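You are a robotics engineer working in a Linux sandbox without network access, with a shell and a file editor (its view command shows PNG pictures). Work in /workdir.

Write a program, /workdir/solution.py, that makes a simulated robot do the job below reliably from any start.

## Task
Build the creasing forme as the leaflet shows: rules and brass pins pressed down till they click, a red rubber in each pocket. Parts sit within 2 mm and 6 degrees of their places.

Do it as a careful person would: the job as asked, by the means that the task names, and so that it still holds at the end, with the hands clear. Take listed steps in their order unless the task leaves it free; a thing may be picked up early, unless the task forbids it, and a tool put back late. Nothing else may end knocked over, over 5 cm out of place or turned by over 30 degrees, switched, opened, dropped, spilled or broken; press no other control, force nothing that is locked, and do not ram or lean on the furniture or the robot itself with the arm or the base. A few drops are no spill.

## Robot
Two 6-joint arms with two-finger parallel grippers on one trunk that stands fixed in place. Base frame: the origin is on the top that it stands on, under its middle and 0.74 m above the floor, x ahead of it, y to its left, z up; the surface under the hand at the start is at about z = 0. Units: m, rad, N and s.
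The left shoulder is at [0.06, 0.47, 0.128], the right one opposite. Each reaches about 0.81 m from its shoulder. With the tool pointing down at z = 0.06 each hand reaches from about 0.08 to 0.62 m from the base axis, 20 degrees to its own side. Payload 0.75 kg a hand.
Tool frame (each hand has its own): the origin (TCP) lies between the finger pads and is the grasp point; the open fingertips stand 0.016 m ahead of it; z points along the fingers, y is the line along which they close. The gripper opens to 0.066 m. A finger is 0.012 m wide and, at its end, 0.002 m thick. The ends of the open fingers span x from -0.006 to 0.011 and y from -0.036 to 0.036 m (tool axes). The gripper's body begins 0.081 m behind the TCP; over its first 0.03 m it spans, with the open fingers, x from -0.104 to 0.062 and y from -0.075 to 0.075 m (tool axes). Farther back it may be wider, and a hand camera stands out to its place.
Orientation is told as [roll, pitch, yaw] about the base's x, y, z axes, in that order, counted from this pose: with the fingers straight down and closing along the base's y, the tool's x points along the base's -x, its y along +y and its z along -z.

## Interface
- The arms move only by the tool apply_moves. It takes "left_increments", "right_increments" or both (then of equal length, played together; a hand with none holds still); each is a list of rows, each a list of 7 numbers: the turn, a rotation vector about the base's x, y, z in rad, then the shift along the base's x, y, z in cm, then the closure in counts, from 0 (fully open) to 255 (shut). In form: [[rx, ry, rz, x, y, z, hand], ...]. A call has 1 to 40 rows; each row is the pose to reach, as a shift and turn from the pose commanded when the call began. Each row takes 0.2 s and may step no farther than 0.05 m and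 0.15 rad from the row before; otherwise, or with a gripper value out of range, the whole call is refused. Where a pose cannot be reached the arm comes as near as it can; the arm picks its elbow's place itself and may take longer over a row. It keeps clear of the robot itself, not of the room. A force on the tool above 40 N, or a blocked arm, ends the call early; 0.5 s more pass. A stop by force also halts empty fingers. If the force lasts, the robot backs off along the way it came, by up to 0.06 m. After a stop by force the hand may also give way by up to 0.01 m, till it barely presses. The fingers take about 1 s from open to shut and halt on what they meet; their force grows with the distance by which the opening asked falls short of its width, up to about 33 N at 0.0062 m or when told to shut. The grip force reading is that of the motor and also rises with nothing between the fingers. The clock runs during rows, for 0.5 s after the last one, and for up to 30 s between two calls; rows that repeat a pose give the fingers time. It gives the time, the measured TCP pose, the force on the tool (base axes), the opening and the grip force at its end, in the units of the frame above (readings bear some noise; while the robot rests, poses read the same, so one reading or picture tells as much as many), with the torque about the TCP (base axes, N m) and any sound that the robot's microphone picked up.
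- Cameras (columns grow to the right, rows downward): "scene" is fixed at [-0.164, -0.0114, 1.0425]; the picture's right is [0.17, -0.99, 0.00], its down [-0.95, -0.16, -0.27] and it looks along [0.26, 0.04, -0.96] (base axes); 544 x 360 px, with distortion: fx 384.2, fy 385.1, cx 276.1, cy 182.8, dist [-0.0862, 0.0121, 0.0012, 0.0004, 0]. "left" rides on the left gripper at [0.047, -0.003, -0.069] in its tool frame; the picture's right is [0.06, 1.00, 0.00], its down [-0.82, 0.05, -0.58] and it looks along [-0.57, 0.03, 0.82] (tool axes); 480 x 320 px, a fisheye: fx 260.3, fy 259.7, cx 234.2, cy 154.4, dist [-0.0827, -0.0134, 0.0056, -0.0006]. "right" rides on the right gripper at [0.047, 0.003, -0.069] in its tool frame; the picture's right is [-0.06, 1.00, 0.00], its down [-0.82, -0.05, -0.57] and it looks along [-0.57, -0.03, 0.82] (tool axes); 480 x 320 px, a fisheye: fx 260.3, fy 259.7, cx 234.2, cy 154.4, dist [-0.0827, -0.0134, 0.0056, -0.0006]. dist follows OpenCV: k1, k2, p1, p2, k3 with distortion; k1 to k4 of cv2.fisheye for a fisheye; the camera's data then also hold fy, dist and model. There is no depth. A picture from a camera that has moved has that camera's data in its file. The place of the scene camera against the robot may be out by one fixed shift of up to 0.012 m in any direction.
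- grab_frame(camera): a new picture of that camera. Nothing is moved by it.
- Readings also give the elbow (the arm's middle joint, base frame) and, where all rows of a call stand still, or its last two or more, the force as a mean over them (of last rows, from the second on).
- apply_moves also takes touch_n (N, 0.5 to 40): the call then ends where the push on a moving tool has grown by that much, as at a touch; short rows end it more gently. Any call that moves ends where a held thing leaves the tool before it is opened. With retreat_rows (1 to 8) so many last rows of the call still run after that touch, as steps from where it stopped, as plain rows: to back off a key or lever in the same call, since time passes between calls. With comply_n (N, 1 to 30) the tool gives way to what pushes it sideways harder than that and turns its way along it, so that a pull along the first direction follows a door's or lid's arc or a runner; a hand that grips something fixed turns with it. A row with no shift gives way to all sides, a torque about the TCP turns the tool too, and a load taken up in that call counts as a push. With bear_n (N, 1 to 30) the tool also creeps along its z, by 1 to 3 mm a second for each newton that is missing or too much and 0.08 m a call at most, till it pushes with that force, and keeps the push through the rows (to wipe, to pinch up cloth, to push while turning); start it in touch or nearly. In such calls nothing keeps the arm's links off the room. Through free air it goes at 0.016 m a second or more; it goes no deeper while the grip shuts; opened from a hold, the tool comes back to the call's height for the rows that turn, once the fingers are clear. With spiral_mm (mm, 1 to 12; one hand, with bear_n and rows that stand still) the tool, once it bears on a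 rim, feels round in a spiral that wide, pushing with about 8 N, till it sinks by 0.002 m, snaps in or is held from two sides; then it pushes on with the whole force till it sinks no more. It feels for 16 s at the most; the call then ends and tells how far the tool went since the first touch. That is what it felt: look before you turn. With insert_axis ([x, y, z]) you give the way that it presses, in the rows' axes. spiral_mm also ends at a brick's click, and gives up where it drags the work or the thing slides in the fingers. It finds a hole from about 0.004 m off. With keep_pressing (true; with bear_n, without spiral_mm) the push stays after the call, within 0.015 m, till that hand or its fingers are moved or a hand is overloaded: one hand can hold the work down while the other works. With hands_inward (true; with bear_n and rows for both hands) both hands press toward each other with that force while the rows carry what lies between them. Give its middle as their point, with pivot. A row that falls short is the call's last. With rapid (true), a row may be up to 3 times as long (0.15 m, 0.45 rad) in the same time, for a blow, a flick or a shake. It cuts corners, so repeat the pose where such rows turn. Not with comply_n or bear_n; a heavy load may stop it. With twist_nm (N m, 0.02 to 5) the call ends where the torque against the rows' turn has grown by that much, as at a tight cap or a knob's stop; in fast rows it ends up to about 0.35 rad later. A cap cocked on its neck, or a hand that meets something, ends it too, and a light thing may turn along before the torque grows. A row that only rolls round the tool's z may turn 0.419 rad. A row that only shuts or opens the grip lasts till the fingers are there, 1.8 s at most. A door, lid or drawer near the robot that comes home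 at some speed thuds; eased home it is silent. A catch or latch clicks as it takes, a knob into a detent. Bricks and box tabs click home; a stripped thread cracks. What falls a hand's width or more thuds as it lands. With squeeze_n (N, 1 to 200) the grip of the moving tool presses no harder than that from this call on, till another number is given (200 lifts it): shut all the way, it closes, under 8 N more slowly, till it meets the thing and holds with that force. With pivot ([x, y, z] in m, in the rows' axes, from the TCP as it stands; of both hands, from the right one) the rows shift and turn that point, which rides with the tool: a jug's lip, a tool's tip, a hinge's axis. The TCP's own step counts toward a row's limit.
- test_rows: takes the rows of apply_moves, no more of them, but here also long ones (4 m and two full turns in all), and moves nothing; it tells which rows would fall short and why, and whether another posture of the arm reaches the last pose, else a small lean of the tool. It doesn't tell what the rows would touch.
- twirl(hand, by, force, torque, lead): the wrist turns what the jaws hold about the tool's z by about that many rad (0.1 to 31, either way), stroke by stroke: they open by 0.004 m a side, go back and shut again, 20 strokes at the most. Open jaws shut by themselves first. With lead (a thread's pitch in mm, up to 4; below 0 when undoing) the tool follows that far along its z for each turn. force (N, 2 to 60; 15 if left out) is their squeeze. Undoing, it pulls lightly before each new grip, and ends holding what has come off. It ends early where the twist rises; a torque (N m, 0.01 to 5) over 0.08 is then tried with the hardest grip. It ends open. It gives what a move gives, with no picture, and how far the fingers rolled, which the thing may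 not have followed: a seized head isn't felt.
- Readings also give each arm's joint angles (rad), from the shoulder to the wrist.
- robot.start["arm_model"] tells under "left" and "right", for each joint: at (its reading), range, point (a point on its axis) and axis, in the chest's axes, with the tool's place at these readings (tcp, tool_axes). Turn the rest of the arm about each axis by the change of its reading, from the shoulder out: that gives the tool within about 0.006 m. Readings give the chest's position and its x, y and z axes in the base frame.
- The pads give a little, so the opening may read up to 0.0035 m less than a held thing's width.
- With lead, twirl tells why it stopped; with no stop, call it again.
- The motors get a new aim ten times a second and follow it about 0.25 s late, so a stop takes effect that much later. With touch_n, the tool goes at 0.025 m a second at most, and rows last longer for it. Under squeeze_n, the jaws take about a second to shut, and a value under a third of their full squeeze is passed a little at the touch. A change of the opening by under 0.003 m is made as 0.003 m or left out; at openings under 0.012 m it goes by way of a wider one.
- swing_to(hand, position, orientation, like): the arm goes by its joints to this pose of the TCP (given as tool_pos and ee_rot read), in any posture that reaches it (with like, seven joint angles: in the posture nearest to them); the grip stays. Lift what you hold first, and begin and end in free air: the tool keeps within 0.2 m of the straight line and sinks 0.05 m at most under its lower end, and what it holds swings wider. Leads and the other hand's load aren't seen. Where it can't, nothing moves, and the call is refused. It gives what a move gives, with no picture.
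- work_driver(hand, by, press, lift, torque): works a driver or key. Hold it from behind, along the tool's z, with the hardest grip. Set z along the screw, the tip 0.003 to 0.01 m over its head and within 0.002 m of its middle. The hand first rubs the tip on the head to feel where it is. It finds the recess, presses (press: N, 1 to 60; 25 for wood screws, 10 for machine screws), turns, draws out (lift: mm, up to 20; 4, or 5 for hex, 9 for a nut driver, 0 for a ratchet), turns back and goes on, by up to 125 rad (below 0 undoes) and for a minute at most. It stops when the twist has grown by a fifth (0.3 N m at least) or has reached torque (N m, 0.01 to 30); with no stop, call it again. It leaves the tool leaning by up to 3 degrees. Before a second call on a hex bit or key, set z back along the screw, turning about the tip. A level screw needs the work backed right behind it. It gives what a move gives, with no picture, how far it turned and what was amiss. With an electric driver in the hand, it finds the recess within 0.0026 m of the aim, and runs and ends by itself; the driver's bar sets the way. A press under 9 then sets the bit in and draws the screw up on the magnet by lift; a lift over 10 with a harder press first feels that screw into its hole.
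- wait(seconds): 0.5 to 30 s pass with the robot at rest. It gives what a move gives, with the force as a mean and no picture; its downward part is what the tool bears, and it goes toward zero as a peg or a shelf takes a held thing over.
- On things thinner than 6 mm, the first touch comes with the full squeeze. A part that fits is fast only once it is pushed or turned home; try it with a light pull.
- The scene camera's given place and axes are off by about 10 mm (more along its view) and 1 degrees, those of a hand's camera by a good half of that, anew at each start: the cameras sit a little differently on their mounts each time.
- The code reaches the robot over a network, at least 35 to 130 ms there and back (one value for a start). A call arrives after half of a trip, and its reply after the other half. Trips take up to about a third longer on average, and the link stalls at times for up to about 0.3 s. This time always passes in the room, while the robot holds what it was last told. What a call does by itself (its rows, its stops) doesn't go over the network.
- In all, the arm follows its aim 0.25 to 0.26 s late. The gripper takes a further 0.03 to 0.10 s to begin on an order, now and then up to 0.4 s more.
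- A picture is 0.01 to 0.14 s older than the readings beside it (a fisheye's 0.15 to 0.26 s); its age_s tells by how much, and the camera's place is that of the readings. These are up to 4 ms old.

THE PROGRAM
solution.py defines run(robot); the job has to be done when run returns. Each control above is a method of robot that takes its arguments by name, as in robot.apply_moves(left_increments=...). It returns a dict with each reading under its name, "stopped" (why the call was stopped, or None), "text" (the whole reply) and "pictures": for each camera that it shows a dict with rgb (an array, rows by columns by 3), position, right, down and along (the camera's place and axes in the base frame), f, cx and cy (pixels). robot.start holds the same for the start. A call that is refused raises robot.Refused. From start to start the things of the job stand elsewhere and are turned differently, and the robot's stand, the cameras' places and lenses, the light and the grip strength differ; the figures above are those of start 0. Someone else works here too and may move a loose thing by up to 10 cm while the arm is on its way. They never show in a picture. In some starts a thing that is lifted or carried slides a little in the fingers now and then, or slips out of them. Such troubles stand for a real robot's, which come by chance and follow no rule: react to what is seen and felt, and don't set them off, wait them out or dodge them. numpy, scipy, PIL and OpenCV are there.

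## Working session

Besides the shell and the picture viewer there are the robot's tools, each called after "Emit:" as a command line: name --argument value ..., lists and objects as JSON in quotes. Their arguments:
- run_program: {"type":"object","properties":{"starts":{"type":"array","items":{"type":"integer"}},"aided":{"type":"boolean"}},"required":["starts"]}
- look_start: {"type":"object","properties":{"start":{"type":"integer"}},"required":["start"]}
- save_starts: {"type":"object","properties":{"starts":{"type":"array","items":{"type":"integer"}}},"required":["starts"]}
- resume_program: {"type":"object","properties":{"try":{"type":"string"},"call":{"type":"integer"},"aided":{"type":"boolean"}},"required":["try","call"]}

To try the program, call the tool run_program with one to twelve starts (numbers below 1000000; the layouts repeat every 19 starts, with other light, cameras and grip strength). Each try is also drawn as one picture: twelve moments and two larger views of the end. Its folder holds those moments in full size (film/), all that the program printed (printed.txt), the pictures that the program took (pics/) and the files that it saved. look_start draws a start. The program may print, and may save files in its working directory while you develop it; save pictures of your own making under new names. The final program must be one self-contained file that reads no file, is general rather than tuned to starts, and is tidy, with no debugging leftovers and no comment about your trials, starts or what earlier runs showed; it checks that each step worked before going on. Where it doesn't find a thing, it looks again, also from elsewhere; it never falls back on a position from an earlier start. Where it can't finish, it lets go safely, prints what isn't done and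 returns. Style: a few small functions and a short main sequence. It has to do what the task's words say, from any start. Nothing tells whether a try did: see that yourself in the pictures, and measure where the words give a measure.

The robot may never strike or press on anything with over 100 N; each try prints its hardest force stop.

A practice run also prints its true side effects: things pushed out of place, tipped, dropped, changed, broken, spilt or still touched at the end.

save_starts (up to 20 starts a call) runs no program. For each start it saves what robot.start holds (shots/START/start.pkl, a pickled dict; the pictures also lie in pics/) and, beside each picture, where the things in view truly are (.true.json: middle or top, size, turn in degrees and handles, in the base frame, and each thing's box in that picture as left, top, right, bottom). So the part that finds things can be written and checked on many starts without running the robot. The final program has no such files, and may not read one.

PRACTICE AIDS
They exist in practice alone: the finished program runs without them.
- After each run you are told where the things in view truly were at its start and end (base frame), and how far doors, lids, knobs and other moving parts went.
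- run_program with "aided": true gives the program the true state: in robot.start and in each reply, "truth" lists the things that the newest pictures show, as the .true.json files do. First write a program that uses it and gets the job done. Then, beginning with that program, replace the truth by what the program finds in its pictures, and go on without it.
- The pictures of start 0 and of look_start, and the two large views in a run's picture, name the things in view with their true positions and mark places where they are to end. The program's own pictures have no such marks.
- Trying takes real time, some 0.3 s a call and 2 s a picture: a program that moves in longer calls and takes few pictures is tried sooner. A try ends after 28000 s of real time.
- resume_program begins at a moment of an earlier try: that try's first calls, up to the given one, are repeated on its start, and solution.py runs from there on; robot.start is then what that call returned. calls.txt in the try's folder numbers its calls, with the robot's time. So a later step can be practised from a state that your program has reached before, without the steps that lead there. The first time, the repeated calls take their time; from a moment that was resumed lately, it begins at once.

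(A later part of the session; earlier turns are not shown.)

```bash
cd /workdir && cat src/50_work.py
```

```text
# ---------------------------------------------------------------- choosing arm and grip

HOVER = 45 * MM
Move = namedtuple('Move', 'cost arm grip source seat turn target target_turn')


def tips_at(depth, lean, yaw=0.0):
    """The tool's pose in a part's frame, its lowest fingertip corner that far below the part's top."""
    return at(z=5.5 * MM * abs(np.sin(lean)) - depth, yaw=yaw) @ pose((0, -lean, 0)) @ DOWN @ at(z=-FINGERTIP)


def strain(arm, forme, T):
    """How awkward it is to work at a tool pose: near the end of the reach, near the robot or the leaflet, or tried in vain."""
    joints = arm.solve(at(z=HOVER) @ T)
    if joints is None or joints[2] < STRETCHED or arm.solve(T, joints) is None:
        return np.inf
    hand = apply(inv(forme.place_for(arm)) @ T, HAND)
    leaflet = max(0, (hand[:, 1] - 0.5 * hand[:, 2] - 0.13 - np.maximum(abs(hand[:, 0]) - 0.2, 0)).max())
    failures = sum((abs(gap(T, other)) < doubt_of(7, 15)).all() for other in arm.failed_at)
    return (8 * max(0, 1.05 - joints[2], 0.75 - joints[4]) + (joints[5] / 2.4) ** 6 + 2 * joints[3] ** 2
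            + leaflet / (10 * MM) + arm.crowding(T) / (4 * MM) + 3 * failures)


def best_turn(arm, forme, board, seat, grip):
    """The cost and the turn of the easiest way round to hold a part in its seat."""
    top = board.place_for(arm) @ seat.top
    turns = arm.heading(top[:3, 3]) - yaw_of(top) + np.array([0, -40, 40, -80, 80]) * DEG if seat.kind is PIN else (0, np.pi)
    return min((strain(arm, forme, top @ at(yaw=turn) @ grip) + 0.01 * k, turn) for k, turn in enumerate(turns))


def best_move(arms, forme, source, seats, target):
    """The easiest way for one arm to bring a part from one of these seats to a seat of the forme."""
    best = Move(np.inf, *[None] * 7)
    for lean in (0, 10, -10, 20, -20, 28, -28, 35, -35):
        for arm, across in product(arms, (0, 90) if target.kind is RUBBER else (0,)):
            grip = tips_at(target.kind.grip_depth + abs(lean) / 20 * MM, lean * DEG, across * DEG)
            extra = abs(lean) / 10 + across / 60
            cost, target_turn = best_turn(arm, forme, forme, target, grip) if extra < best.cost else (np.inf, 0)
            for seat in seats if cost + extra < best.cost else ():
                more, turn = best_turn(arm, forme, source, seat, grip)
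                if cost + extra + more < best.cost:
                    best = Move(cost + extra + more, arm, grip, source, seat, turn, target, target_turn)
    return best


def plan(arms, forme, source, kind):
    """The hardest empty seat, and the first move toward it: straight there, or into another empty seat on the way."""
    seats = [seat for seat in source.seats_for(kind) if seat.full]
    direct = {target: best_move(arms, forme, source, seats, target) for target in forme.seats_for(kind) if not target.full}
    goal = max(direct, key=lambda target: direct[target].cost)
    routes = [[direct[goal]]]
    if direct[goal].cost > 3:
        routes += [[first, best_move(arms, forme, forme, [stop], goal)] for stop, first in direct.items() if stop is not goal]
    return goal, min(routes, key=lambda route: sum(move.cost + 2 for move in route))[0]


# ---------------------------------------------------------------- handling a part

def width_in(grip, kind):
    return abs(grip[:3, 1]) @ kind.size


def approach(arm, board, where, heights, up=np.array([0, 0, 1])):
    """Steps down to a tool pose given in the board's frame, correcting by sight, till it is there."""
    for count, height in enumerate(heights + heights[-1:] * 2, 1):
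        goal = at(*up * height * MM) @ where
        arm.go(board.pose[arm] @ goal)
        sight(arm, board)
        miss = gap(goal, inv(board.pose[arm]) @ arm.tool)
        if count >= len(heights) and np.linalg.norm(miss[3:] * [1, 1, 0.7]) < 1.4 * MM:
            break


def holds(arm):
    width = arm.load and width_in(inv(arm.held), arm.load)
    return bool(width) and max(width - 5 * MM, 0.6 * MM) < arm.opening < width + 1.5 * MM


def close_on(arm, kind, top, grip):
    """Shuts the fingers on the part whose top is at this pose."""
    off = gap(inv(grip), inv(arm.tool) @ top)
    arm.open_to(0)
    arm.play([], squeeze_n=kind.squeeze)
    arm.load, arm.held = kind, moved(inv(grip), off * [0, 1, 0, 1, 0, 1])
    say('  closed', kind.name, show(off), 'opening', arm.opening)
    if not holds(arm):
        raise Trouble(f'the {kind.name} was not gripped')


def let_go(arm, play=7 * MM):
    arm.open_to(width_in(inv(arm.held), arm.load) + play)
    arm.load = arm.held = None
    arm.play([])


def pick(arm, board, seat, turn, grip):
    top = seat.top @ at(z=0.6 * seat.high, yaw=turn)
    arm.open_to(width_in(grip, seat.kind) + (7 if board.fixed else 14) * MM)
    arm.travel(board.place_for(arm) @ at(z=HOVER) @ top @ grip)
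    sight(arm, board, wide=True)
    approach(arm, board, top @ grip, (20, 7, 0))
    seat.full, seat.high = False, 0
    close_on(arm, seat.kind, board.pose[arm] @ top, grip)


def draw_out(arm, rubber):
    """Draws a rubber that stands too near the arm's base out to a free place, the hand leaning away from the base."""
    pic, start = arm.look(), rubber.pose[arm][:3, 3]
    green, lanes = colours(pic)[1], []
    for turn in np.array([0, 20, -20, 40, -40, 55, -55]) * DEG:
        lane = at(*start[:2], 0, arm.heading(start) + turn)
        floor = apply(inv(pic.pose) @ lane, np.array([[x, y, 0] for x in range(30, 95, 6) for y in range(-30, 31, 6)]) * MM)
        clear, hidden = (pic.sample(mask, pic.pixels(floor)).mean() for mask in (green, 1.0 - pic.free))
        lanes.append((clear + 0.8 * hidden - 0.02 * abs(turn), apply(lane, [62 * MM, 0, start[2]])))
    free, end = max(lanes, key=lambda lane: lane[0])
    say('draw out', start * 1000, end * 1000, [round(float(l[0]), 2) for l in lanes])
    if free < 0.85:
        raise Trouble('there is no room beside a rubber')
    first, last = (at(*point, arm.heading(point)) @ tips_at(11 * MM, -30 * DEG) for point in (start, end))
    arm.open_to(46 * MM)
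    arm.travel(first @ at(z=-60 * MM))
    sight(arm, rubber, wide=True)
    first = at(*rubber.pose[arm][:2, 3] - start[:2]) @ first
    out = (arm.forward(arm.command(arm.solve(first)))[:3, 3] - arm.shoulder) * [1, 1, 0]
    first[:3, 3] += unit(out) * max(0, 0.124 - np.linalg.norm(out))
    say('  radius', np.linalg.norm(out))
    arm.go(first, step=12 * MM)
    arm.open_to(0)
    arm.play([], squeeze_n=12)
    say('  opening', arm.opening, truth_near(arm))
    arm.follow([at(z=5 * MM) @ moved(first, gap(first, last) * share) for share in np.linspace(0, 1, 6)] + [last])
    arm.open_to(46 * MM)
    arm.play([])
    arm.rise(HOVER)
    return at(*end)


def steps_at(pic, image, outlines, inner, outer):
    """By how much the image exceeds, so many pixels within the upper and the lower end of each outline, what lies beyond."""
    ends = np.take_along_axis(outlines, outlines[..., 1:].argsort(1)[:, [0, -1]], 1)
    inside, beyond = (np.mean([pic.sample(image, ends + [[u, v], [u, -v]], np.nan) for u in (-1, 0, 1)], 0) for v in (inner, -outer))
    return np.nan_to_num(inside - beyond)


def likeness(pic, kind, outlines):
    """How well each outline fits a held part: its tint ends there. A pin's shiny top shows by any change of colour."""
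    colour = pic.log_colour()
    tint = np.tanh(np.subtract(*colour[kind.tint]) / 2)
    if kind is not PIN:
        return steps_at(pic, tint, outlines, 2.3, 0.7).sum(1)
    whole, top = (np.minimum(np.linalg.norm([steps_at(pic, image, lines, reach, reach) for image in colour], axis=0), 1.2)
                  for lines, reach in ((outlines, 1.5), (outlines[:, PIN.corners[:, 2] == 0], 2.5)))
    return (steps_at(pic, np.minimum(tint, 0.35), outlines, 1.5, 1.5) + 0.15 * whole).sum(1) + 0.1 * top[:, 0]


def check_hold(arm, pic):
    """Finds how far the part has slid sideways in the fingers, and a pin swung; a swing too small to be sure of counts as none."""
    kind = arm.load
    section = apply(arm.held, kind.corners[kind.corners[:, 2] == 0] if kind in RULES else kind.corners) * [1, 0, 1]
    slides, swings = np.array(list(product(np.arange(-10, 10, 0.2), np.arange(-39, 40, 1.5) if kind is PIN else [0]))).T
    pads, level = at(z=FINGERTIP - 4 * MM), np.cross([0, 1, 0], arm.held[:3, 2])
    shifts = [pads @ pose((0, swing * DEG, 0), level * slide * MM) @ inv(pads) for slide, swing in zip(slides, swings)]
    outlines = pic.pixels(np.array([apply(inv(arm.camera) @ shift, section) for shift in shifts]))
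    scores = likeness(pic, kind, outlines) * np.exp(-0.5 * ((slides / 8) ** 2 + (swings / 40) ** 2))
    say('  raw swing', swings[scores.argmax()]) if kind is PIN else 0
    if abs(swings[scores.argmax()]) < 7:
        scores[swings != 0] = 0
    say('  hold', round(scores.max(), 3), round(slides[scores.argmax()], 1), swings[scores.argmax()], truth_near(arm))
    note(what='hold', fit=dict(pose=inv(arm.camera) @ shifts[scores.argmax()] @ arm.held, hits=np.ones(1)), camera=arm.camera, held=arm.held, load=kind.name)
    if scores.max() > 0.025:
        arm.held = shifts[scores.argmax()] @ arm.held


def foot_of(arm, mouth):
    """The pose of the held part's underside, seen from a seat's mouth."""
    return inv(mouth) @ arm.tool @ arm.held @ at(z=-arm.load.size[2])


def tool_for(arm, foot):
    return foot @ at(z=arm.load.size[2]) @ inv(arm.held)


def tamp(arm, forme, beside):
    """Presses the held part on the board, which shows how deep it sits in the fingers, and levels a lightly held one."""
    approach(arm, forme, tool_for(arm, beside), (9,))
    spot = forme.pose[arm] @ beside
    targets = [tool_for(arm, spot @ at(z=height * MM)) for height in (5, 2, 0, -1, -1.5)]
    arm.follow(targets, np.linspace([0, 0, 0], [0, 0, -4], 5), spot[:3, 3], squeeze_n=PIN.squeeze if arm.load is PIN else 20)
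    arm.play([], squeeze_n=arm.load.squeeze)
    sight(arm, forme)
    foot = gap(at(), foot_of(arm, forme.pose[arm] @ beside))
    say('  tamp', show(foot), truth_near(arm))
    height, swing = arm.load.size[2], abs(arm.held[1, :3])
    arm.held = arm.held @ at(z=-height) @ pose(-foot[:3] * swing, (0, 0, -foot[5])) @ at(z=height)


def regrip(arm, forme, grip):
    """Lets the tamped part stand free between the fingers, and takes it anew."""
    kind, top = arm.load, inv(forme.pose[arm]) @ arm.tool @ arm.held
    top = at(*top[:2, 3], kind.size[2], yaw_of(top))
    arm.relax()
    let_go(arm, 5 * MM)
    arm.settle()
    approach(arm, forme, top @ grip, (0,))
    close_on(arm, kind, forme.pose[arm] @ top, grip)


# A part goes in corner first: the corner is swept against the seat's side and then its end, and the part is set upright.
# Each stage leads to a row in so many steps. Its second half is repeated if the corner then stands too high or too deep.
#                       shift (mm)       share of tilt  push (N)         steps  highest
#                       along across up  roll pitch     along across up
RULE_ENTRY = np.array([[-3.0, -1.7, 2.0, 1, 1, 0.0, 0.0, 0.0, 0, 0.0],
                       [-3.0, -1.7, -1.0, 1, 1, 0.0, 0.0, -0.7, 2, 0.3],
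                       [-3.0, 0.5, -1.7, 1, 1, 0.0, 0.8, -1.1, 4, -0.6],
                       [-3.0, 0.0, -2.8, 0, 1, 0.0, 0.0, -0.4, 5, -1.8],
                       [1.5, 0.0, -3.2, 0, 1, 1.3, 0.0, -0.3, 3, -1.8],
                       [1.2, 0.0, -4.2, 0, 0, 1.0, 0.0, -0.9, 4, -1.5]])
RUBBER_ENTRY = np.array([[-2.0, -2.0, 2.0, 1, 1, 0.0, 0.0, 0.0, 0, 0.0],
                         [-2.0, -2.0, -1.8, 1, 1, 0.0, 0.0, -0.3, 3, -0.7],
                         [0.7, 0.7, -2.8, 1, 1, 0.4, 0.4, -0.7, 3, -1.4],
                         [0.3, 0.3, -3.2, 0, 0, 0.2, 0.2, -1.5, 4, -1.2]])
PIN_ENTRY = np.array([[0.0, -3.0, 2.0, 1, 1, 0.0, 0.0, 0.0, 0, 0.0],
                      [0.0, -3.0, -2.5, 1, 1, 0.0, 0.0, -1.0, 3, -1.2],
                      [0.0, -0.5, -4.0, 1, 1, 0.0, 0.4, -2.5, 4, -2.2],
                      [0.0, 0.3, -3.8, 0, 0, 0.0, 0.2, -2.5, 6, -1.2]])
DEEPEST = -4.8
PIN_AIMS, PIN_SWAYS = (0, 0, 2, 0, -2, 0), (1.4, -2.8, -1.4, 4.2, 1.4, -2.8)


def tilted(arm, mouth, way, step):
    """The tool pose for a step of an entry. The columns of way point along, across and up, toward the leading corner."""
    corner = way @ (arm.load.size * [0.5, 0.5, 0])
    roll, pitch = np.cross([0, 0, 1], way.T[1::-1]) * (arm.load.tilt * step[3:5])[:, None]
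    return tool_for(arm, mouth @ pose(pitch, corner + way @ step[:3] * MM) @ pose(roll) @ at(*-corner))


def ways_in(arm, frame):
    """The ways within reach to lead the held part into the mouth at this pose, those toward the shoulder first."""
    if arm.load is PIN:
        ways = [at(yaw=arm.heading(frame[:3, 3]) - yaw_of(frame))[:3, :3] * [0, side, 1] for side in (1, -1)]
    else:
        inward = np.where((arm.shoulder - frame[:3, 3]) @ frame[:3, :2] > 0, 1, -1)
        ways = [np.diag([*inward * signs, 1]) for signs in ((1, 1), (1, -1), (-1, 1), (-1, -1))]
    found = []
    for way in ways:
        T = tilted(arm, frame, way, RULE_ENTRY[0])
        joints = arm.solve(at(z=12 * MM) @ T, arm.want)
        if joints is not None and joints[2] > min(0.8, arm.want[2] - 0.1):
            found.append((arm.crowding(T) // (6 * MM), len(found), way))
    if not found:
        raise Trouble(f'the {arm.load.name} cannot be tilted at its seat')
    return [way for _, _, way in sorted(found)]


def enter(arm, forme, mouth, attempt):
    """Leads the held part into the mouth of its seat; at some later attempts, by another corner."""
    ways, stages = ways_in(arm, forme.pose[arm] @ mouth), {RUBBER: RUBBER_ENTRY, PIN: PIN_ENTRY}.get(arm.load, RULE_ENTRY)
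    way = ways[(0, 0, 1, 0, 2, 0)[attempt] % len(ways)]
    corner, lower = way @ (arm.load.size * [0.5, 0.5, 0]), 0
    approach(arm, forme, tilted(arm, mouth, way, stages[0]), (12, 6, 1))
    say('  enter', attempt, len(ways), np.diag(way)[:2], 'q2 %.2f' % arm.joints[2], 'miss')
    for start, end in zip(stages, stages[1:]):
        steps, rolled, upright = np.linspace(start, end, int(end[8]) + 1)[1:], end[3] == 1, not end[4]
        for steps in (steps, steps[len(steps) // 2:]):
            frame = forme.pose[arm] @ mouth
            targets = [at(z=-lower * MM) @ tilted(arm, frame, way, step) for step in steps]
            arm.follow(targets, steps[:, 5:8] @ (frame[:3, :3] @ way).T, apply(frame, corner),
                       dead=(0.03 * rolled, 0.012 if upright else 0.03))
            sight(arm, forme)
            along, across, up = (apply(foot_of(arm, forme.pose[arm] @ mouth), corner) - corner) @ way / MM
            say('    stage', np.array([along, across, up]), 'low %.1f' % lower, truth_near(arm))
            if max(along, across) > 3.5:
                raise Trouble('the corner slid over the seat')
            if DEEPEST < up < end[9] or upright:
                break
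            lower = np.clip(lower + up - np.clip(up, DEEPEST + 1, end[9] - 0.7), -2.5, 2.5)
        if up > end[9] and not rolled:
            raise Trouble('the corner does not sink into the seat')


def press(arm, forme, where, point, limits, sways=()):
    """Presses down toward a tool pose in small steps, no harder than needed or than the limits for the way and its end,
    till something clicks. Gives the height that was left. The pose and the point pressed are in the forme's frame.
    Where it sticks on the way, it first shifts by each of the sways (mm, along the tool's x)."""
    force, least, sways = 1.5, np.inf, list(sways)
    while True:
        high = gap(forme.pose[arm] @ where, arm.tool)[5]
        stuck, least = least - high < 0.7 * MM, min(least, high)
        down = int(least < 3.5 * MM)
        if stuck and sways and not down and force > 3:
            where = at(*unit(where[:2, 0]) * sways.pop(0) * MM * (1 if least > 7 * MM else 0.5)) @ where
        else:
            force = 1.4 * force + 1 if stuck else max(force, down * min(5.5, limits[1]))
        target = forme.pose[arm] @ where
        say('      push %.1f high %.1f sw %d' % (force, high * 1000, len(sways)), show(gap(at(), inv(target) @ arm.tool))[3:5], arm.heard, truth_near(arm))
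        if arm.clicked or force > limits[down] or high < -4 * MM:
            break
        arm.want = arm.turned = arm.joints
        arm.follow([at(z=max(high - 2.5 * MM, -0.5 * MM)) @ target], [[0, 0, -force]], apply(forme.pose[arm], point), (0, 0))
        if high > 7 * MM:
            sight(arm, forme)
    say('  pushed %.1f left %.1f' % (force, least * 1000), arm.heard, truth_near(arm))
    arm.relax()
    return max(least, high - 1 * MM)


def look_over(arm, forme, beside):
    arm.rise(22 * MM)
    arm.go(forme.pose[arm] @ tool_for(arm, beside @ at(z=22 * MM)))
    check_hold(arm, sight(arm, forme))


def make_ready(arm, forme, beside, grip, anew):
    """Brings the held part over the board, makes sure of how it sits in the fingers, and takes it anew if it sits badly."""
    arm.travel(forme.pose[arm] @ tool_for(arm, beside @ at(z=35 * MM)))
    sight(arm, forme, wide=True)
    if not holds(arm):
        raise Trouble(f'the {arm.load.name} is no longer held')
    tamp(arm, forme, beside)
    look_over(arm, forme, beside)
    off = gap(grip @ at(z=FINGERTIP), inv(arm.held) @ at(z=FINGERTIP))
    say('  off', show(off))
    if anew or np.linalg.norm(off[:3]) > 9.5 * DEG or np.hypot(*off[3:5]) > 0.4 * arm.load.size[0] or not -3.5 * MM < off[5] < 2.5 * MM:
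        tamp(arm, forme, beside)
        regrip(arm, forme, grip)
        look_over(arm, forme, beside)


def insert(arm, forme, seat, turn, attempt):
    """Leads the held part into a seat and pushes it down; a rule or pin that binds on the way is pressed home once let go."""
    aside, sways = (PIN_AIMS[attempt] * MM, PIN_SWAYS) if arm.load is PIN else (0, ())
    mouth, depth = seat.pose @ at(yaw=turn) @ at(x=aside), arm.load.size[2] - arm.load.proud
    enter(arm, forme, mouth, attempt)
    limits, enough = ((4, 4), 1.4 * MM) if arm.load is RUBBER else ((6, 18 * (seat.goal is seat)), depth - 5 * MM)
    seat.high = press(arm, forme, tool_for(arm, mouth @ at(z=-depth)), mouth[:3, 3], limits, sways)
    if seat.high > enough:
        raise Trouble(f'the {arm.load.name} does not go down')


def place(arm, forme, seat, turn, grip):
    """Tries a few times to put the held part in a seat of the forme; tells whether that worked."""
    arm.heard = ''
    for attempt in range(6):
        try:
            arm.rise(30 * MM if attempt else 55 * MM)
            make_ready(arm, forme, seat.beside @ at(yaw=turn), grip, attempt == 3)
            insert(arm, forme, seat, turn, attempt)
        except Trouble:
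            if not arm.clicked:
                if holds(arm):
                    continue
                raise
        let_go(arm)
        seat.full, seat.fast = True, arm.clicked or seat.kind is RUBBER and seat.goal is seat
        arm.rise(HOVER)
        say('  placed', attempt, arm.heard, truth_near(arm, (forme.pose[arm] @ seat.pose)[:3, 3]))
        return True
    return False


def press_home(arms, forme, seat, along):
    """Presses a part down with the shut fingertips, so far along it from its middle; tells whether it stands in its seat."""
    top = seat.top @ at(x=along * seat.kind.size[0])
    options = [(lean / 10 + 2 * np.cos(turn * DEG) ** 2, arm, top @ tips_at(0, lean * DEG, turn * DEG) @ at(x=-5 * MM * (lean > 0)))
               for arm in arms for lean in (0, 12, 24, 35) for turn in range(0, 360, 30)]
    _, arm, where = min(options, key=lambda o: o[0] + strain(o[1], forme, forme.pose[o[1]] @ o[2]))
    arm.open_to(3 * MM)
    arm.travel(forme.pose[arm] @ at(z=35 * MM) @ where)
    arm.heard = ''
    sight(arm, forme, wide=True)
    approach(arm, forme, where, (13,))
    say('  home', along, arm.side)
    try:
        left = press(arm, forme, where, top[:3, 3], (20 if seat.kind is PIN else 10, 30))
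        seat.high = max(left, 0)
        return abs(left) < 3.5 * MM
    finally:
        seat.fast = arm.clicked
        arm.rise(HOVER)


# ---------------------------------------------------------------- setting a fallen rule upright

def flat_grip(kind, turn):
    """The tool's pose, in the frame of a rule's face, to hold it near one end by the edges, or a short one by the ends."""
    if kind is SHORT:
        return tips_at(kind.size[1], 0, turn + 90 * DEG)
    return at(yaw=turn) @ at(x=-min(kind.size[0] / 2 - 4 * MM, 28 * MM)) @ tips_at(kind.size[1], 0)


def pick_lying(arm, forme, rule):
    """Takes a fallen rule with the fingertips on what it lies on. Another time, it is taken the other way round."""
    grip = min((flat_grip(rule.kind, turn) for turn in (0, np.pi)), key=lambda grip: strain(arm, forme, rule.pose[arm] @ grip))
    arm.failed_at.append(rule.pose[arm] @ grip)
    arm.open_to(width_in(rule.kind.face @ grip, rule.kind) + 9 * MM)
    arm.travel(at(z=HOVER) @ levelled(rule.pose[arm]) @ grip)
    arm.heard = ''
    for wide in (True, False):
        sight(arm, rule, wide)
        arm.go(at(z=22 * MM) @ levelled(rule.pose[arm]) @ grip)
    sight(arm, forme, wide=True)
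    floor = inv(forme.pose[arm]) @ at(z=-BOARD_TOP - 5 * MM) @ levelled(rule.pose[arm]) @ grip
    press(arm, forme, floor, floor[:3, 3], (6, 6))
    close_on(arm, rule.kind, arm.tool @ inv(rule.kind.face @ grip), rule.kind.face @ grip)
    arm.rise(0.1)
    say('  up', arm.opening, truth_near(arm))


def offer(giver, forme, facing, ways):
    """Holds a rule out aslant over the forme, in the easiest of these ways, a face toward one arm and the top toward the other."""
    top = at(*forme.pose[giver][:2, 3], 0.13, np.pi * (facing.shoulder[1] < 0)) @ pose((45 * DEG, 0, 0))
    giver.held = min((giver.held @ way for way in ways), key=lambda held: strain(giver, forme, top @ inv(held)))
    giver.travel(top @ inv(giver.held))
    sight(giver, forme, wide=True)
    say('  offered', giver.joints, giver.opening, truth_near(giver))
    if not holds(giver):
        raise Trouble(f'the {giver.load.name} is no longer held')
    return inv(forme.pose[giver]) @ giver.tool @ giver.held


def take_over(taker, forme, top, grip):
    """Takes the rule that the other hand offers, with its top at this pose in the forme's frame."""
    giver, where = taker.other, top @ grip
    taker.open_to(width_in(grip, giver.load) + 16 * MM)
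    taker.travel(forme.pose[taker] @ where @ at(z=-60 * MM))
    sight(taker, forme, wide=True)
    approach(taker, forme, where, (22, 0), -where[:3, 2])
    say('  taking', taker.joints, truth_near(taker))
    close_on(taker, giver.load, forme.pose[taker] @ top, grip)
    let_go(giver, 12 * MM)
    giver.go(giver.tool @ at(z=-50 * MM), step=12 * MM)
    say('  handed', taker.opening, truth_near(taker))


def hand_over(giver, forme):
    """Turns a rule that is held flat the other way up and passes it to the other hand; gives that hand's move to a seat."""
    kind, seat = giver.load, Seat(giver.load, 0, 0)
    seat.top = offer(giver, forme, giver, [pose((0, np.pi, 0), (0, 0, -kind.size[2]))])
    moves = [best_move([giver.other], forme, forme, [seat], target) for target in forme.seats_for(kind) if not target.full]
    move = min(moves, key=lambda move: move.cost)
    if move.arm is None:
        raise Trouble(f'the {kind.name} cannot be handed over')
    take_over(move.arm, forme, seat.top @ at(yaw=move.turn), at(z=-1 * MM) @ move.grip)
    return move


def hand_back(giver, forme):
    """Passes a rule that was just picked from its seat to the other hand, which holds it flat."""
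    top = offer(giver, forme, giver.other, [at(), at(yaw=np.pi)])
    grip = giver.load.face @ at(z=-4 * MM) @ flat_grip(giver.load, np.pi * (inv(giver.held)[0, 3] < 0))
    take_over(giver.other, forme, top, grip)
```

```bash
cd /workdir && cat src/10_base.py src/20_things.py src/30_arm.py
```

```text
"""Builds the creasing forme: long, medium and short rules, then rubbers, then brass pins."""
from collections import namedtuple
from contextlib import suppress
from itertools import product

import cv2
import numpy as np
from scipy import ndimage
from scipy.optimize import least_squares
from scipy.spatial.transform import Rotation

MM, DEG = 0.001, np.pi / 180


class Trouble(Exception):
    """A step did not work out."""


# ---------------------------------------------------------------- poses (4 x 4 matrices)

def pose(turn=(0, 0, 0), shift=(0, 0, 0)):
    T = np.eye(4)
    T[:3, :3] = Rotation.from_rotvec(turn).as_matrix()
    T[:3, 3] = shift
    return T


def at(x=0.0, y=0.0, z=0.0, yaw=0.0):
    return pose((0, 0, yaw), (x, y, z))


def from_axes(axes, origin):
    u, _, v = np.linalg.svd(np.array(axes, float).T)
    T = at(*origin)
    T[:3, :3] = u @ v
    return T


def inv(T):
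    return np.linalg.inv(T)


def apply(T, points):
    return np.asarray(points) @ T[:3, :3].T + T[:3, 3]


def gap(start, end):
    """The turn and the shift, in the outer frame, that lead from one pose to another."""
    turn = Rotation.from_matrix(end[:3, :3] @ start[:3, :3].T).as_rotvec()
    return np.r_[turn, end[:3, 3] - start[:3, 3]]


def moved(T, step):
    out = pose(step[:3]) @ T
    out[:3, 3] = T[:3, 3] + step[3:]
    return out


def yaw_of(T):
    return np.arctan2(T[1, 0], T[0, 0])


def unit(v):
    return v / (np.linalg.norm(v, axis=-1, keepdims=True) + 1e-12)


DOWN = pose((0, np.pi, 0))


# ---------------------------------------------------------------- pictures

class Picture:
    def __init__(self, data):
        self.rgb = data['rgb']
        self.pose = from_axes([data['right'], data['down'], data['along']], data['position'])
        self.focal = np.array([data['f'], data.get('fy', data['f'])])
        self.centre = np.array([data['cx'], data['cy']])
        self.dist = np.array(data.get('dist', np.zeros(5)), float)
        self.fisheye = data.get('model') == 'fisheye'
        linear = cv2.GaussianBlur((self.rgb.astype(np.float32) / 255) ** 2.2, (0, 0), 0.6)
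        self.light = linear[..., 0]
        self.warmth, self.redness = linear @ np.float32([1, 0, -1]), linear @ np.float32([1, -1.6, 0])
        self.free, self.share = np.ones(self.rgb.shape[:2], np.uint8), 0

    def pixels(self, points):
        """Where points, given in the camera's frame, appear."""
        k = self.dist
        if self.fisheye:
            r = np.hypot(points[..., 0], points[..., 1]) + 1e-12
            t = np.minimum(np.arctan2(r, points[..., 2]), 1.5)
            flat = points[..., :2] * (t * np.polyval([*k[3::-1], 1], t * t) / r)[..., None]
        else:
            x, y = np.moveaxis(points[..., :2] / np.maximum(points[..., 2:], 1e-3), -1, 0)
            r2 = np.minimum(x * x + y * y, 2)
            gain = np.polyval([k[4], k[1], k[0], 1], r2)
            flat = np.stack([x * gain + 2 * k[2] * x * y + k[3] * (r2 + 2 * x * x),
                             y * gain + 2 * k[3] * x * y + k[2] * (r2 + 2 * y * y)], -1)
        return flat * self.focal + self.centre

    def ground(self, pixel, height):
        """The point at this height that a pixel shows."""
        ray = np.r_[(pixel - self.centre) / self.focal, 1]
        for _ in range(30):
            ray[:2] += (pixel - self.pixels(ray)) / self.focal
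        ray = self.pose[:3, :3] @ ray
        return self.pose[:3, 3] + ray * (height - self.pose[2, 3]) / min(ray[2], -1e-3)

    def log_colour(self):
        return np.moveaxis(np.log(cv2.GaussianBlur(np.float32(self.rgb), (0, 0), 0.6) + 10), -1, 0)

    def sample(self, image, pixels, outside=0.0):
        return ndimage.map_coordinates(image, [pixels[..., 1], pixels[..., 0]], order=1, cval=outside)

    def hide(self, pixels, margin=4):
        outline = [np.int32(np.clip(pixels, -2000, 2000))]
        cv2.fillPoly(self.free, outline, 0)
        cv2.polylines(self.free, outline, True, 0, 2 * margin)


# ---------------------------------------------------------------- fitting edge models
# An edge model is an array of samples: a point, the edge's direction, and the way to its brighter side.

def edge(a, b, brighter, step=3 * MM, trim=1 * MM):
    a, b = np.array(a, float), np.array(b, float)
    length = np.linalg.norm(b - a)
    count = max(1, int((length - 2 * trim) / step))
    along = trim + (np.arange(count) + 0.5) / count * (length - 2 * trim)
    return np.array([[a + unit(b - a) * s, unit(b - a), brighter] for s in along])


def rectangle(T, length, width, sign=1, step=3 * MM):
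    """The rim of a dark patch in the plane z = 0 of T, or with sign -1 of a bright one."""
    corners = apply(T, np.array([[1, -1, 0], [1, 1, 0], [-1, 1, 0], [-1, -1, 0]]) * [length / 2, width / 2, 0])
    return np.vstack([edge(a, b, sign * np.cross(unit(b - a), T[:3, 2]), step)
                      for a, b in zip(corners, np.roll(corners, -1, 0))])


def circle(T, radius, sign=1):
    angles = np.arange(20) * np.pi / 10
    out = np.c_[np.cos(angles), np.sin(angles), 0 * angles] @ T[:3, :3].T
    return np.stack([T[:3, 3] + radius * out, np.cross(T[:3, 2], out), sign * out], 1)


def outline(corners, T):
    """The outline of a bright convex body with these corners, at the pose T in the camera's frame."""
    seen = apply(T, corners)
    hull = corners[cv2.convexHull(np.float32(seen[:, :2] / seen[:, 2:]), returnPoints=False)[:, 0]]
    eye, parts = inv(T)[:3, 3], []
    for a, b in zip(hull, np.roll(hull, -1, 0)):
        across = unit(np.cross(b - a, a - eye))
        parts.append(edge(a, b, across * np.sign(across @ (corners.mean(0) - a)), 1 * MM, 0.1 * np.linalg.norm(b - a)))
    return np.vstack(parts)


def find_edges(pic, image, T, model, reach, contrast=0.012):
    """Searches across each sample for a step up in the image; gives its place, normal, and what was in view and found."""
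    points = apply(T, model[:, 0])
    here = pic.pixels(points)
    along, bright = (pic.pixels(points + 1e-4 * model[:, k] @ T[:3, :3].T) - here for k in (1, 2))
    along = unit(along)
    normal = np.c_[-along[:, 1], along[:, 0]]
    normal *= np.sign((normal * bright).sum(1))[:, None]
    offsets = np.arange(-reach - 1, reach + 1.1, 0.5)
    line = here[:, None] + normal[:, None] * offsets[:, None]
    profile = sum(pic.sample(image, line + k * along[:, None], np.nan) for k in (-1, 0, 1)) / 3
    slope, offsets = np.nan_to_num(profile[:, 2:] - profile[:, :-2]), offsets[1:-1]
    peak = (slope[:, 1:-1] >= slope[:, :-2]) & (slope[:, 1:-1] >= slope[:, 2:])
    best = 1 + np.argmax(peak * slope[:, 1:-1] * np.exp(-0.5 * (offsets[1:-1] / reach) ** 2), 1)
    a, b, c = (slope[np.arange(len(best)), best + k] for k in (-1, 0, 1))
    found = here + normal * (offsets[best] + np.clip(0.25 * (a - c) / (a - 2 * b + c - 1e-9), -0.25, 0.25))[:, None]
    in_view = pic.sample(pic.free, here) > 0
    return found, normal, in_view, in_view & (b >= a) & (b >= c) & (b > contrast) & (pic.sample(pic.free, found) > 0)


Fit = namedtuple('Fit', 'pose hits seen share')


def fit_pose(pic, image, guess, model, doubt, reaches=(8, 5, 3, 2), centre=None):
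    """Pose of a model in the camera's frame. The guess is in doubt by these turns and shifts in the frame centre."""
    T, total = guess, np.zeros(6)
    centre = at(z=0.1) if centre is None else centre
    prior = np.diag(1 / np.array(doubt) ** 2)
    for reach in reaches:
        found, normal, in_view, good = find_edges(pic, image, T, model, reach)
        for _ in range(4):
            points = apply(T, model[:, 0])
            here = pic.pixels(points)
            miss = ((here - found) * normal).sum(1)
            slope = np.stack([((pic.pixels(points + 1e-6 * e) - here) * normal).sum(1) / 1e-6 for e in centre[:3, :3].T], 1)
            J = np.c_[np.cross(apply(inv(centre), points), slope), slope]
            weight = good / (1 + (miss / (0.35 * reach)) ** 2) ** 2 / reach
            step = -np.linalg.solve(J.T @ (J * weight[:, None]) + prior, J.T @ (weight * miss) + prior @ total)
            T, total = centre @ pose(step[:3], step[3:]) @ inv(centre) @ T, total + step
    hits = good & (abs(miss) < 1)
    return Fit(T, hits, in_view.sum(), hits.sum() / max(in_view.sum(), 30))


def fit_outline(pic, image, guess, corners, doubt, reaches):
    """Pose of a bright convex body, whose outline is drawn anew once it is roughly found."""
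    for reach in (reaches, reaches[-2:]):
        fit = fit_pose(pic, image, guess, outline(corners, guess), doubt, reach, guess)
        guess = fit.pose
    return fit


def doubt_of(turn, shift):
    return np.r_[np.broadcast_to(turn, 3) * DEG, np.broadcast_to(shift, 3) * MM]


# ---------------------------------------------------------------- the things, as the leaflet and the racks have them

class Kind:
    """A kind of part. Its own frame has the origin in the middle of its top and x along its length.
    Its tint is the colour that it has more of than the wood has, and the one that it has less of."""

    def __init__(self, name, size, proud, grip_depth, squeeze, tilt, tint):
        self.name, self.squeeze, self.tilt, self.tint = name, squeeze, np.array(tilt) * DEG, ['rgb'.index(c) for c in tint]
        self.size, self.proud, self.grip_depth = np.array(size) * MM, proud * MM, grip_depth * MM
        self.corners = np.array([[x, y, z] for x in (-0.5, 0.5) for y in (-0.5, 0.5) for z in (0, -1)]) * self.size
        self.face = pose((-np.pi / 2, 0, 0), self.size * [0, 0.5, -0.5])


LONG = Kind('long rule', (84, 3, 23), 11, 9, 200, (12, 6), 'bg')
MEDIUM = Kind('medium rule', (54, 3, 23), 11, 9, 200, (10, 8), 'bg')
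SHORT = Kind('short rule', (34, 3, 23), 11, 9, 200, (10, 10), 'bg')
RUBBER = Kind('rubber', (28, 16, 18), 13, 8, 20, (14, 8), 'rg')
PIN = Kind('brass pin', (10, 10, 23), 11, 9, 200, (26, 0), 'gb')
RULES = [LONG, MEDIUM, SHORT]
PIN.corners = np.array([[r * np.cos(a), r * np.sin(a), -z] for a in np.arange(24) * np.pi / 12
                        for r, z in ((4.2, 0), (5, 0.8), (5, 22.2), (4.2, 23))]) * MM
BOARD_TOP, RACK_PROUD = 18 * MM, 14.4 * MM


class Seat:
    """A slot, pocket or hole: its middle on the board's top, with x along its length."""

    def __init__(self, kind, x, y, yaw=0, proud=None, full=False):
        self.kind, self.pose = kind, at(x * MM, y * MM, 0, yaw * DEG)
        self.full, self.fast, self.high, self.goal = full, False, 0, self
        self.top = self.pose @ at(z=kind.proud if proud is None else proud)
        outward = 1 if self.pose[:3, 3] @ self.pose[:3, 1] > 0 else -1
        self.beside = self.pose @ {RUBBER: at(x=22 * MM), PIN: at(y=14 * MM)}.get(kind, at(y=8 * MM * outward))


class Board:
    """The forme or a rack. Each arm keeps its own idea of where the board's top lies, which stays near its anchor if it has one."""

    def __init__(self, name, size, seats, fixed=False):
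        self.name, self.size, self.seats, self.fixed = name, np.array(size) * MM, seats, fixed
        self.pose, self.anchor, self.mishap, self.retrieved = {}, {}, None, []

    def seats_for(self, kind):
        return [seat for seat in self.seats if seat.kind is kind]

    def place_for(self, arm):
        return self.pose.get(arm, next(iter(self.pose.values())))

    def model(self):
        parts = [rectangle(at(), *self.size, sign=-1, step=4 * MM)]
        for seat in self.seats:
            length, width, _ = seat.kind.size
            play = 0.9 * MM if seat.kind is RUBBER else 0.4 * MM
            if seat.full and seat.kind in RULES:
                parts.append(rectangle(seat.top, length, width - 0.4 * MM))
            elif not seat.full:
                parts.append(circle(seat.pose, width / 2) if seat.kind is PIN else rectangle(seat.pose, length + play, width + play))
        return np.vstack(parts)

    def fit(self, pic, guess, doubt, reaches):
        return fit_pose(pic, pic.warmth, guess, self.model(), doubt, reaches)


class LooseRubber(Board):
    """A rubber that stands on the top: a board with one seat, known by its outline."""
    least, variants = 0.55, [at(yaw=yaw * DEG) for yaw in range(0, 180, 20)]

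    def __init__(self):
        super().__init__('rubber', (28, 16), [Seat(RUBBER, 0, 0, proud=0, full=True)])

    def spot(self, pic):
        return spot_rubbers(pic)

    def fit(self, pic, guess, doubt, reaches):
        return fit_outline(pic, pic.redness, guess, RUBBER.corners, doubt * [0.2, 0.2, 4, 1, 1, 0.3], reaches)


class LyingRule(Board):
    """A rule that has fallen near a place: a board as large as its face, known by its outline."""
    least, variants = 0.65, [at(z=3 * MM), at(z=-14 * MM)]

    def __init__(self, kind, place):
        super().__init__(f'fallen {kind.name}', kind.size[::2] / MM, [])
        self.kind, self.place = kind, place

    def spot(self, pic):
        return [T for T in spot_boards(pic, self.size, steel=True) if np.linalg.norm(gap(T, self.place)[3:]) < 0.09]

    def fit(self, pic, guess, doubt, reaches):
        middle = pic.pixels(apply(guess, np.linspace([-0.3, 0, 0], [0.3, 0, 0], 9) * self.size[0]))
        change = np.array([channel - np.median(pic.sample(channel, middle)) for channel in pic.log_colour()])
        steely = -np.tanh(7 * change.std(0) + 1.6 * np.maximum(-change.mean(0) - 0.6, 0)) / 3
        return fit_outline(pic, steely, guess, apply(inv(self.kind.face), self.kind.corners), doubt * [0.7, 1, 2, 1, 1, 1.5], reaches)


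def make_boards():
    forme = Board('forme', (270, 216),
                  [Seat(LONG, x, 0, 90) for x in (60, 0, -40, -100)]
                  + [Seat(MEDIUM, x, y) for x, y in ((-70, 85), (-70, 47), (30, -85), (30, -47))]
                  + [Seat(SHORT, x, y) for x in (-20, 80) for y in (47, -47)]
                  + [Seat(RUBBER, x, 0, 90) for x in (-70, -20, 30, 80)]
                  + [Seat(PIN, x, y) for x, y in ((119, 18), (100, -88), (-85, -88))], fixed=True)
    rows = (-54, -18, 18, 54)
    long_rack = Board('rack of long rules', (149, 149), [Seat(LONG, x, 22, 90, RACK_PROUD, True) for x in rows]
                      + [Seat(PIN, x, -54, 0, RACK_PROUD, True) for x in (-45, 0, 45)])
    short_rack = Board('rack of short rules', (149, 149),
                       [Seat(kind, x, y, 0, RACK_PROUD, True) for kind, x in ((MEDIUM, -32), (SHORT, 42)) for y in rows])
    return forme, [long_rack, short_rack]


# Outer, end and inner edge of a finger (tool frame, y from its pad), each with the way off the finger.
FINGER = np.array([[[6.3, 2.2, 15], [11.45, 14.45, -12], [0, 1000, 0]],
                   [[5, -0.2, 16], [-4, -0.1, 16.35], [0, -1000, 0]],
                   [[-5.6, 0.3, 12], [-22.9, 5.15, -35], [0, -1000, 0]]]) * MM
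FINGERTIP = 16 * MM
HAND = np.array([[x, y, -81] for x in (-104, 62) for y in (-75, 75)]) * MM


def finger_model(opening):
    return np.vstack([edge((a + [0, opening / 2, 0]) * mirror, (b + [0, opening / 2, 0]) * mirror, off * mirror, 1 * MM, 0)
                      for mirror in np.array([[1, 1, 1], [1, -1, 1]]) for a, b, off in FINGER])


def finger_outline(opening, side):
    corners = np.array([[16, 90, -26], [16, 25, -25], [6.3, 0, 17], [-5, 0, 17], [-40, 9, -70], [-40, 90, -70]]) * MM
    corners = (corners + [0, opening / 2, 0]) * [1, side, 1]
    return np.vstack([np.linspace(a, b, 8) for a, b in zip(corners, np.roll(corners, -1, 0))])


# ---------------------------------------------------------------- an arm

JOINTS = [0, 1, 3, 4, 5, 6]
STIFFNESS = np.array([43, 265, 227, 10, 37, 10])
SLACK = np.array([0.3, 2.5, 0.5, 0.3, 0.3, 0.3]) / 1000
FULL_OPENING = 66 * MM
STRETCHED = 0.55


def detour(points, centre, room):
    """Bends a line of points so that it keeps this much room round an upright obstacle, as far as its ends allow."""
    out = (points - centre) * [1, 1, 0]
    distance, along = np.linalg.norm(out, axis=1), np.linalg.norm(points - points[0], axis=1)
    wanted = np.minimum(room, np.minimum(distance[0] + along, distance[-1] + along[::-1]))
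    return points + unit(out) * np.maximum(wanted - distance, 0)[:, None]


class Arm:
    """Moves one arm and sees with its camera. Poses are true ones: the readings, corrected by what the camera saw."""

    def __init__(self, robot, side):
        model, chest = robot.start['arm_model'][side], np.array(robot.start['chest position'])
        self.robot, self.side, self.other, self.parked = robot, side, None, False
        self.grip, self.load, self.held, self.heard, self.failed_at = 0, None, None, '', []
        self.home, self.range = np.array(model['at'])[JOINTS], np.array(model['range'])[JOINTS]
        self.axes, self.points = unit(np.array(model['axis'])[JOINTS]), np.array(model['point'])[JOINTS] + chest
        self.home_tool = from_axes(model['tool_axes'], model['tcp'] + chest)
        self.shoulder = self.points[1]
        self.offsets, self.way = np.zeros(6), np.zeros(6)
        self.read(robot.start)
        self.settle()
        self.camera = inv(self.forward(self.joints)) @ Picture(robot.start['pictures'][side]).pose

    def read(self, reply):
        self.reply = reply
        self.joints = np.array(reply[self.side + '_joint angles'])[JOINTS]
        self.opening = reply[self.side + '_opening']
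        self.heard += str(reply.get('heard', ''))

    @property
    def clicked(self):
        return self.heard.rfind('snap') > self.heard.rfind('pop')

    def forward(self, joints, jacobian=False):
        T, axes, points = np.eye(4), [], []
        turns = Rotation.from_rotvec(self.axes * (joints - self.home)[:, None]).as_matrix()
        for axis, point, turn in zip(self.axes, self.points, turns):
            axes.append(T[:3, :3] @ axis)
            points.append(apply(T, point))
            T[:3, 3] += T[:3, :3] @ (point - turn @ point)
            T[:3, :3] = T[:3, :3] @ turn
        T = T @ self.home_tool
        return (T, np.hstack([axes, np.cross(axes, T[:3, 3] - points)]).T) if jacobian else T

    @property
    def tool(self):
        return self.forward(self.joints + self.offsets)

    def heading(self, point):
        """The yaw at which the hand's camera looks away from the shoulder."""
        return np.arctan2(*(point[:2] - self.shoulder[:2])[::-1])

    def solve(self, target, seed=None):
        """The joint readings that truly put the tool at the target, elbow up; None if there are none."""
        if seed is None:
            bearing = self.heading(target[:3, 3])
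            roll = (yaw_of(target @ DOWN) - bearing + np.pi) % (2 * np.pi) - np.pi
            waist = self.home[0] + self.axes[0, 2] * (bearing - self.heading(self.points[4]))
            seed = np.array([waist, 0.3, 1.6, 0, 1.2, np.sign(self.axes[5, 2]) * roll])
        joints = seed + self.offsets
        for _ in range(20):
            T, J = self.forward(joints, True)
            error = gap(T, target)
            if abs(error).max() < 1e-5:
                joints = joints - self.offsets
                return joints if (abs(joints - self.range.mean(1)) < np.diff(self.range)[:, 0] / 2 - 0.04).all() else None
            step = np.linalg.solve(J.T @ J + 1e-6 * np.eye(6), J.T @ error)
            joints = joints + step / max(1, abs(step).max() / 0.4)
        return None

    def crowding(self, T):
        """By how much the hand, at this tool pose, is too near its arm's base or the camera pole."""
        low, high, middle, front = apply(T, np.array([[0, 0, -55], [0, 0, -200], [0, 0, -90], [-100, 0, -95]]) * MM)[:, :2]
        base = min(np.linalg.norm(point - self.shoulder[:2]) for point in (low, high))
        behind_pole = 0.112 - middle[0] if middle[1] * self.shoulder[1] < 0 else 0
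        return max(0, 0.175 - base, 0.11 - np.linalg.norm(middle), 0.05 - np.linalg.norm(front), behind_pole)

    def command(self, joints, wrench=np.zeros(6)):
        """The aim that brings the soft joints to these angles against sag and friction, and exerts a wrench there."""
        T, J = self.forward(joints + self.offsets, True)
        reach = np.linalg.norm((T[:3, 3] - self.shoulder)[:2])
        sag = np.array([0, 3 - 60 * reach, -7, 0, 0, 0]) / 1000
        play = np.array([2, 8 + 25 * reach, 5.8, 2.2, 2.7, 3.5]) / 1000
        return joints + sag + self.way * play + J.T @ wrench / STIFFNESS

    def settle(self):
        """In free air: takes the place that the arm has reached as the one it was sent to."""
        self.want, self.turned, self.aim = self.joints, self.joints, self.command(self.joints)

    def relax(self):
        """In touch: stops pushing, and stays where it is."""
        self.want, self.turned, self.way = self.joints, self.joints, np.zeros(6)
        self.play([self.joints], rest=0)

    def play(self, path, wrenches=None, rest=2, **options):
        """Leads the joints through a list of angles and lets them come to rest."""
        aims = [self.aim]
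        for joints, wrench in zip(path, wrenches or np.zeros((len(path), 6))):
            before = self.way[1]
            self.turned = np.where(self.way * (joints - self.turned) > 0, joints, self.turned)
            self.way = np.where(abs(joints - self.turned) > SLACK, np.sign(joints - self.turned), self.way)
            if self.way[1] != before:
                aims.append(self.command(self.want, wrench))
            self.want = joints
            aims.append(self.command(joints, wrench))
        poses = [self.forward(self.aim)]
        for a, b in zip(aims, aims[1:]):
            step = gap(self.forward(a), self.forward(b))
            count = 1 + int(max(np.linalg.norm(step[:3]) / 0.145, np.linalg.norm(step[3:]) / 0.048))
            poses += [self.forward(q) for q in np.linspace(a, b, count + 1)[1:]]
        poses, self.aim = poses + poses[-1:] * rest, aims[-1]
        for first in range(0, len(poses) - 1, 40):
            rows = [[*(gap(poses[first], T) * [1, 1, 1, 100, 100, 100]).tolist(), self.grip] for T in poses[first + 1:first + 41]]
            fault = self.send(rows, options)
            if fault:
                self.way = np.zeros(6)
                self.settle()
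                raise Trouble(fault)

    def send(self, rows, options):
        """Plays rows on the robot; gives what went wrong, if anything did."""
        try:
            self.read(self.robot.apply_moves(**{self.side + '_increments': rows}, **options))
        except self.robot.Refused as refusal:
            return str(refusal)
        brief(self)
        return self.reply['stopped'] or 'out of reach' in self.reply['text'] and 'the arm fell short'

    def follow(self, targets, forces=None, point=None, dead=(0, 0.012), **options):
        """Leads the tool through poses, pushing with these forces at a point. The shoulder, which sticks the most, is not
        turned for a step within its dead band, onward and back: the tool leans a little about the point instead."""
        path, wrenches = [self.want], []
        for target, force in zip(targets, np.zeros((len(targets), 3)) if forces is None else forces):
            joints, lever = self.solve(target, path[-1]), np.zeros(3) if point is None else point - target[:3, 3]
            if joints is None:
                raise Trouble('a pose is out of reach')
            back = path[-1][1] - joints[1]
            if -dead[0] < back * self.way[1] < dead[1] and self.way[1]:
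                J = self.forward(joints + self.offsets, True)[1]
                lean = np.linalg.solve(J, np.r_[J[:3, 1], np.cross(lever, J[:3, 1])])
                joints = joints + lean * back / lean[1]
            path.append(joints)
            wrenches.append(np.r_[np.cross(lever, force), force])
        self.play(path[1:], wrenches, **options)

    def go(self, target, step=35 * MM, **options):
        """Goes on a straight line to a pose in free air."""
        start = self.forward(self.want + self.offsets)
        way = gap(start, target)
        count = 1 + int(max(np.linalg.norm(way[:3]) / 0.13, np.linalg.norm(way[3:]) / step))
        self.follow([moved(start, way * (k + 1) / count) for k in range(count)], **options)
        self.settle()

    def travel(self, target, parking=False):
        """Goes to a pose above the work, whichever way round the wrist has to turn, once the other arm, if empty, is away."""
        goal, self.parked = self.solve(target), False
        if goal is None:
            raise Trouble('a pose is out of reach')
        if not parking and not self.other.load:
            self.other.park()
        start = self.forward(self.want + self.offsets)[:3, 3]
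        count = 1 + int(max(np.linalg.norm(target[:3, 3] - start) / (42 * MM), np.linalg.norm(gap(self.tool, target)[:3]) / 0.13,
                            abs(goal - self.want)[5] / 0.2))
        path, points = [], detour(detour(np.linspace(start, target[:3, 3], count + 1), self.shoulder, 0.21), np.zeros(3), 0.16)
        for joints, point in zip(np.linspace(self.want, goal, count + 1)[1:], points[1:]):
            T = self.forward(joints + self.offsets)
            T[:3, 3] = point
            straight = self.solve(T, joints)
            path.append(joints if straight is None else straight)
        self.play(path)
        self.settle()

    def rise(self, height):
        """Goes straight up, at first slowly, from where the tool is; by the shoulder alone where there is no straight way.
        If it is stopped once clear of the work, as by the robot's own body, it steps toward the middle of its reach."""
        start, J = self.forward(self.joints + self.offsets, True)
        self.settle()
        path = [self.joints]
        for z in (2 * MM, 6 * MM, 11 * MM, 17 * MM, height):
            joints = self.solve(at(z=z) @ start, path[-1])
            if joints is None or abs(joints - path[-1]).max() > 0.4:
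                joints = path[-1] + np.eye(6)[1] * (start[2, 3] + z - self.forward(path[-1] + self.offsets)[2, 3]) / J[5, 1]
            path.append(joints)
        try:
            self.play(path[1:], rest=0)
        except Trouble as trouble:
            if self.tool[2, 3] < 50 * MM or 'left the tool' in str(trouble):
                raise
            out = (start[:3, 3] - self.shoulder) * [1, 1, 0]
            aside = at(*unit(out) * np.sign(0.28 - np.linalg.norm(out)) * 35 * MM)
            self.follow([aside @ self.tool, aside @ at(z=height) @ start])
        self.settle()

    def park(self):
        if not self.parked:
            point = self.shoulder + [0.25, 0, 0.11]
            self.travel(at(*point) @ DOWN, parking=True)
            self.parked = True

    def open_to(self, width):
        """Sets the opening for the moves to come."""
        self.grip = int(round(255 * (1 - width / FULL_OPENING)))

    def look(self, masked=True):
        reply = self.robot.grab_frame(camera=self.side)
        self.heard += str(reply.get('heard', ''))
        pic = Picture(reply['pictures'][self.side])
        rows, columns = np.indices(pic.free.shape)
        pic.free[np.hypot(columns - pic.centre[0], rows - pic.centre[1]) > 0.88 * pic.focal[0]] = 0
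        for side in (1, -1) * masked:
            pic.hide(pic.pixels(apply(inv(self.camera), finger_outline(self.opening, side))), 3)
        pic.pose = self.tool @ self.camera
        return pic
```

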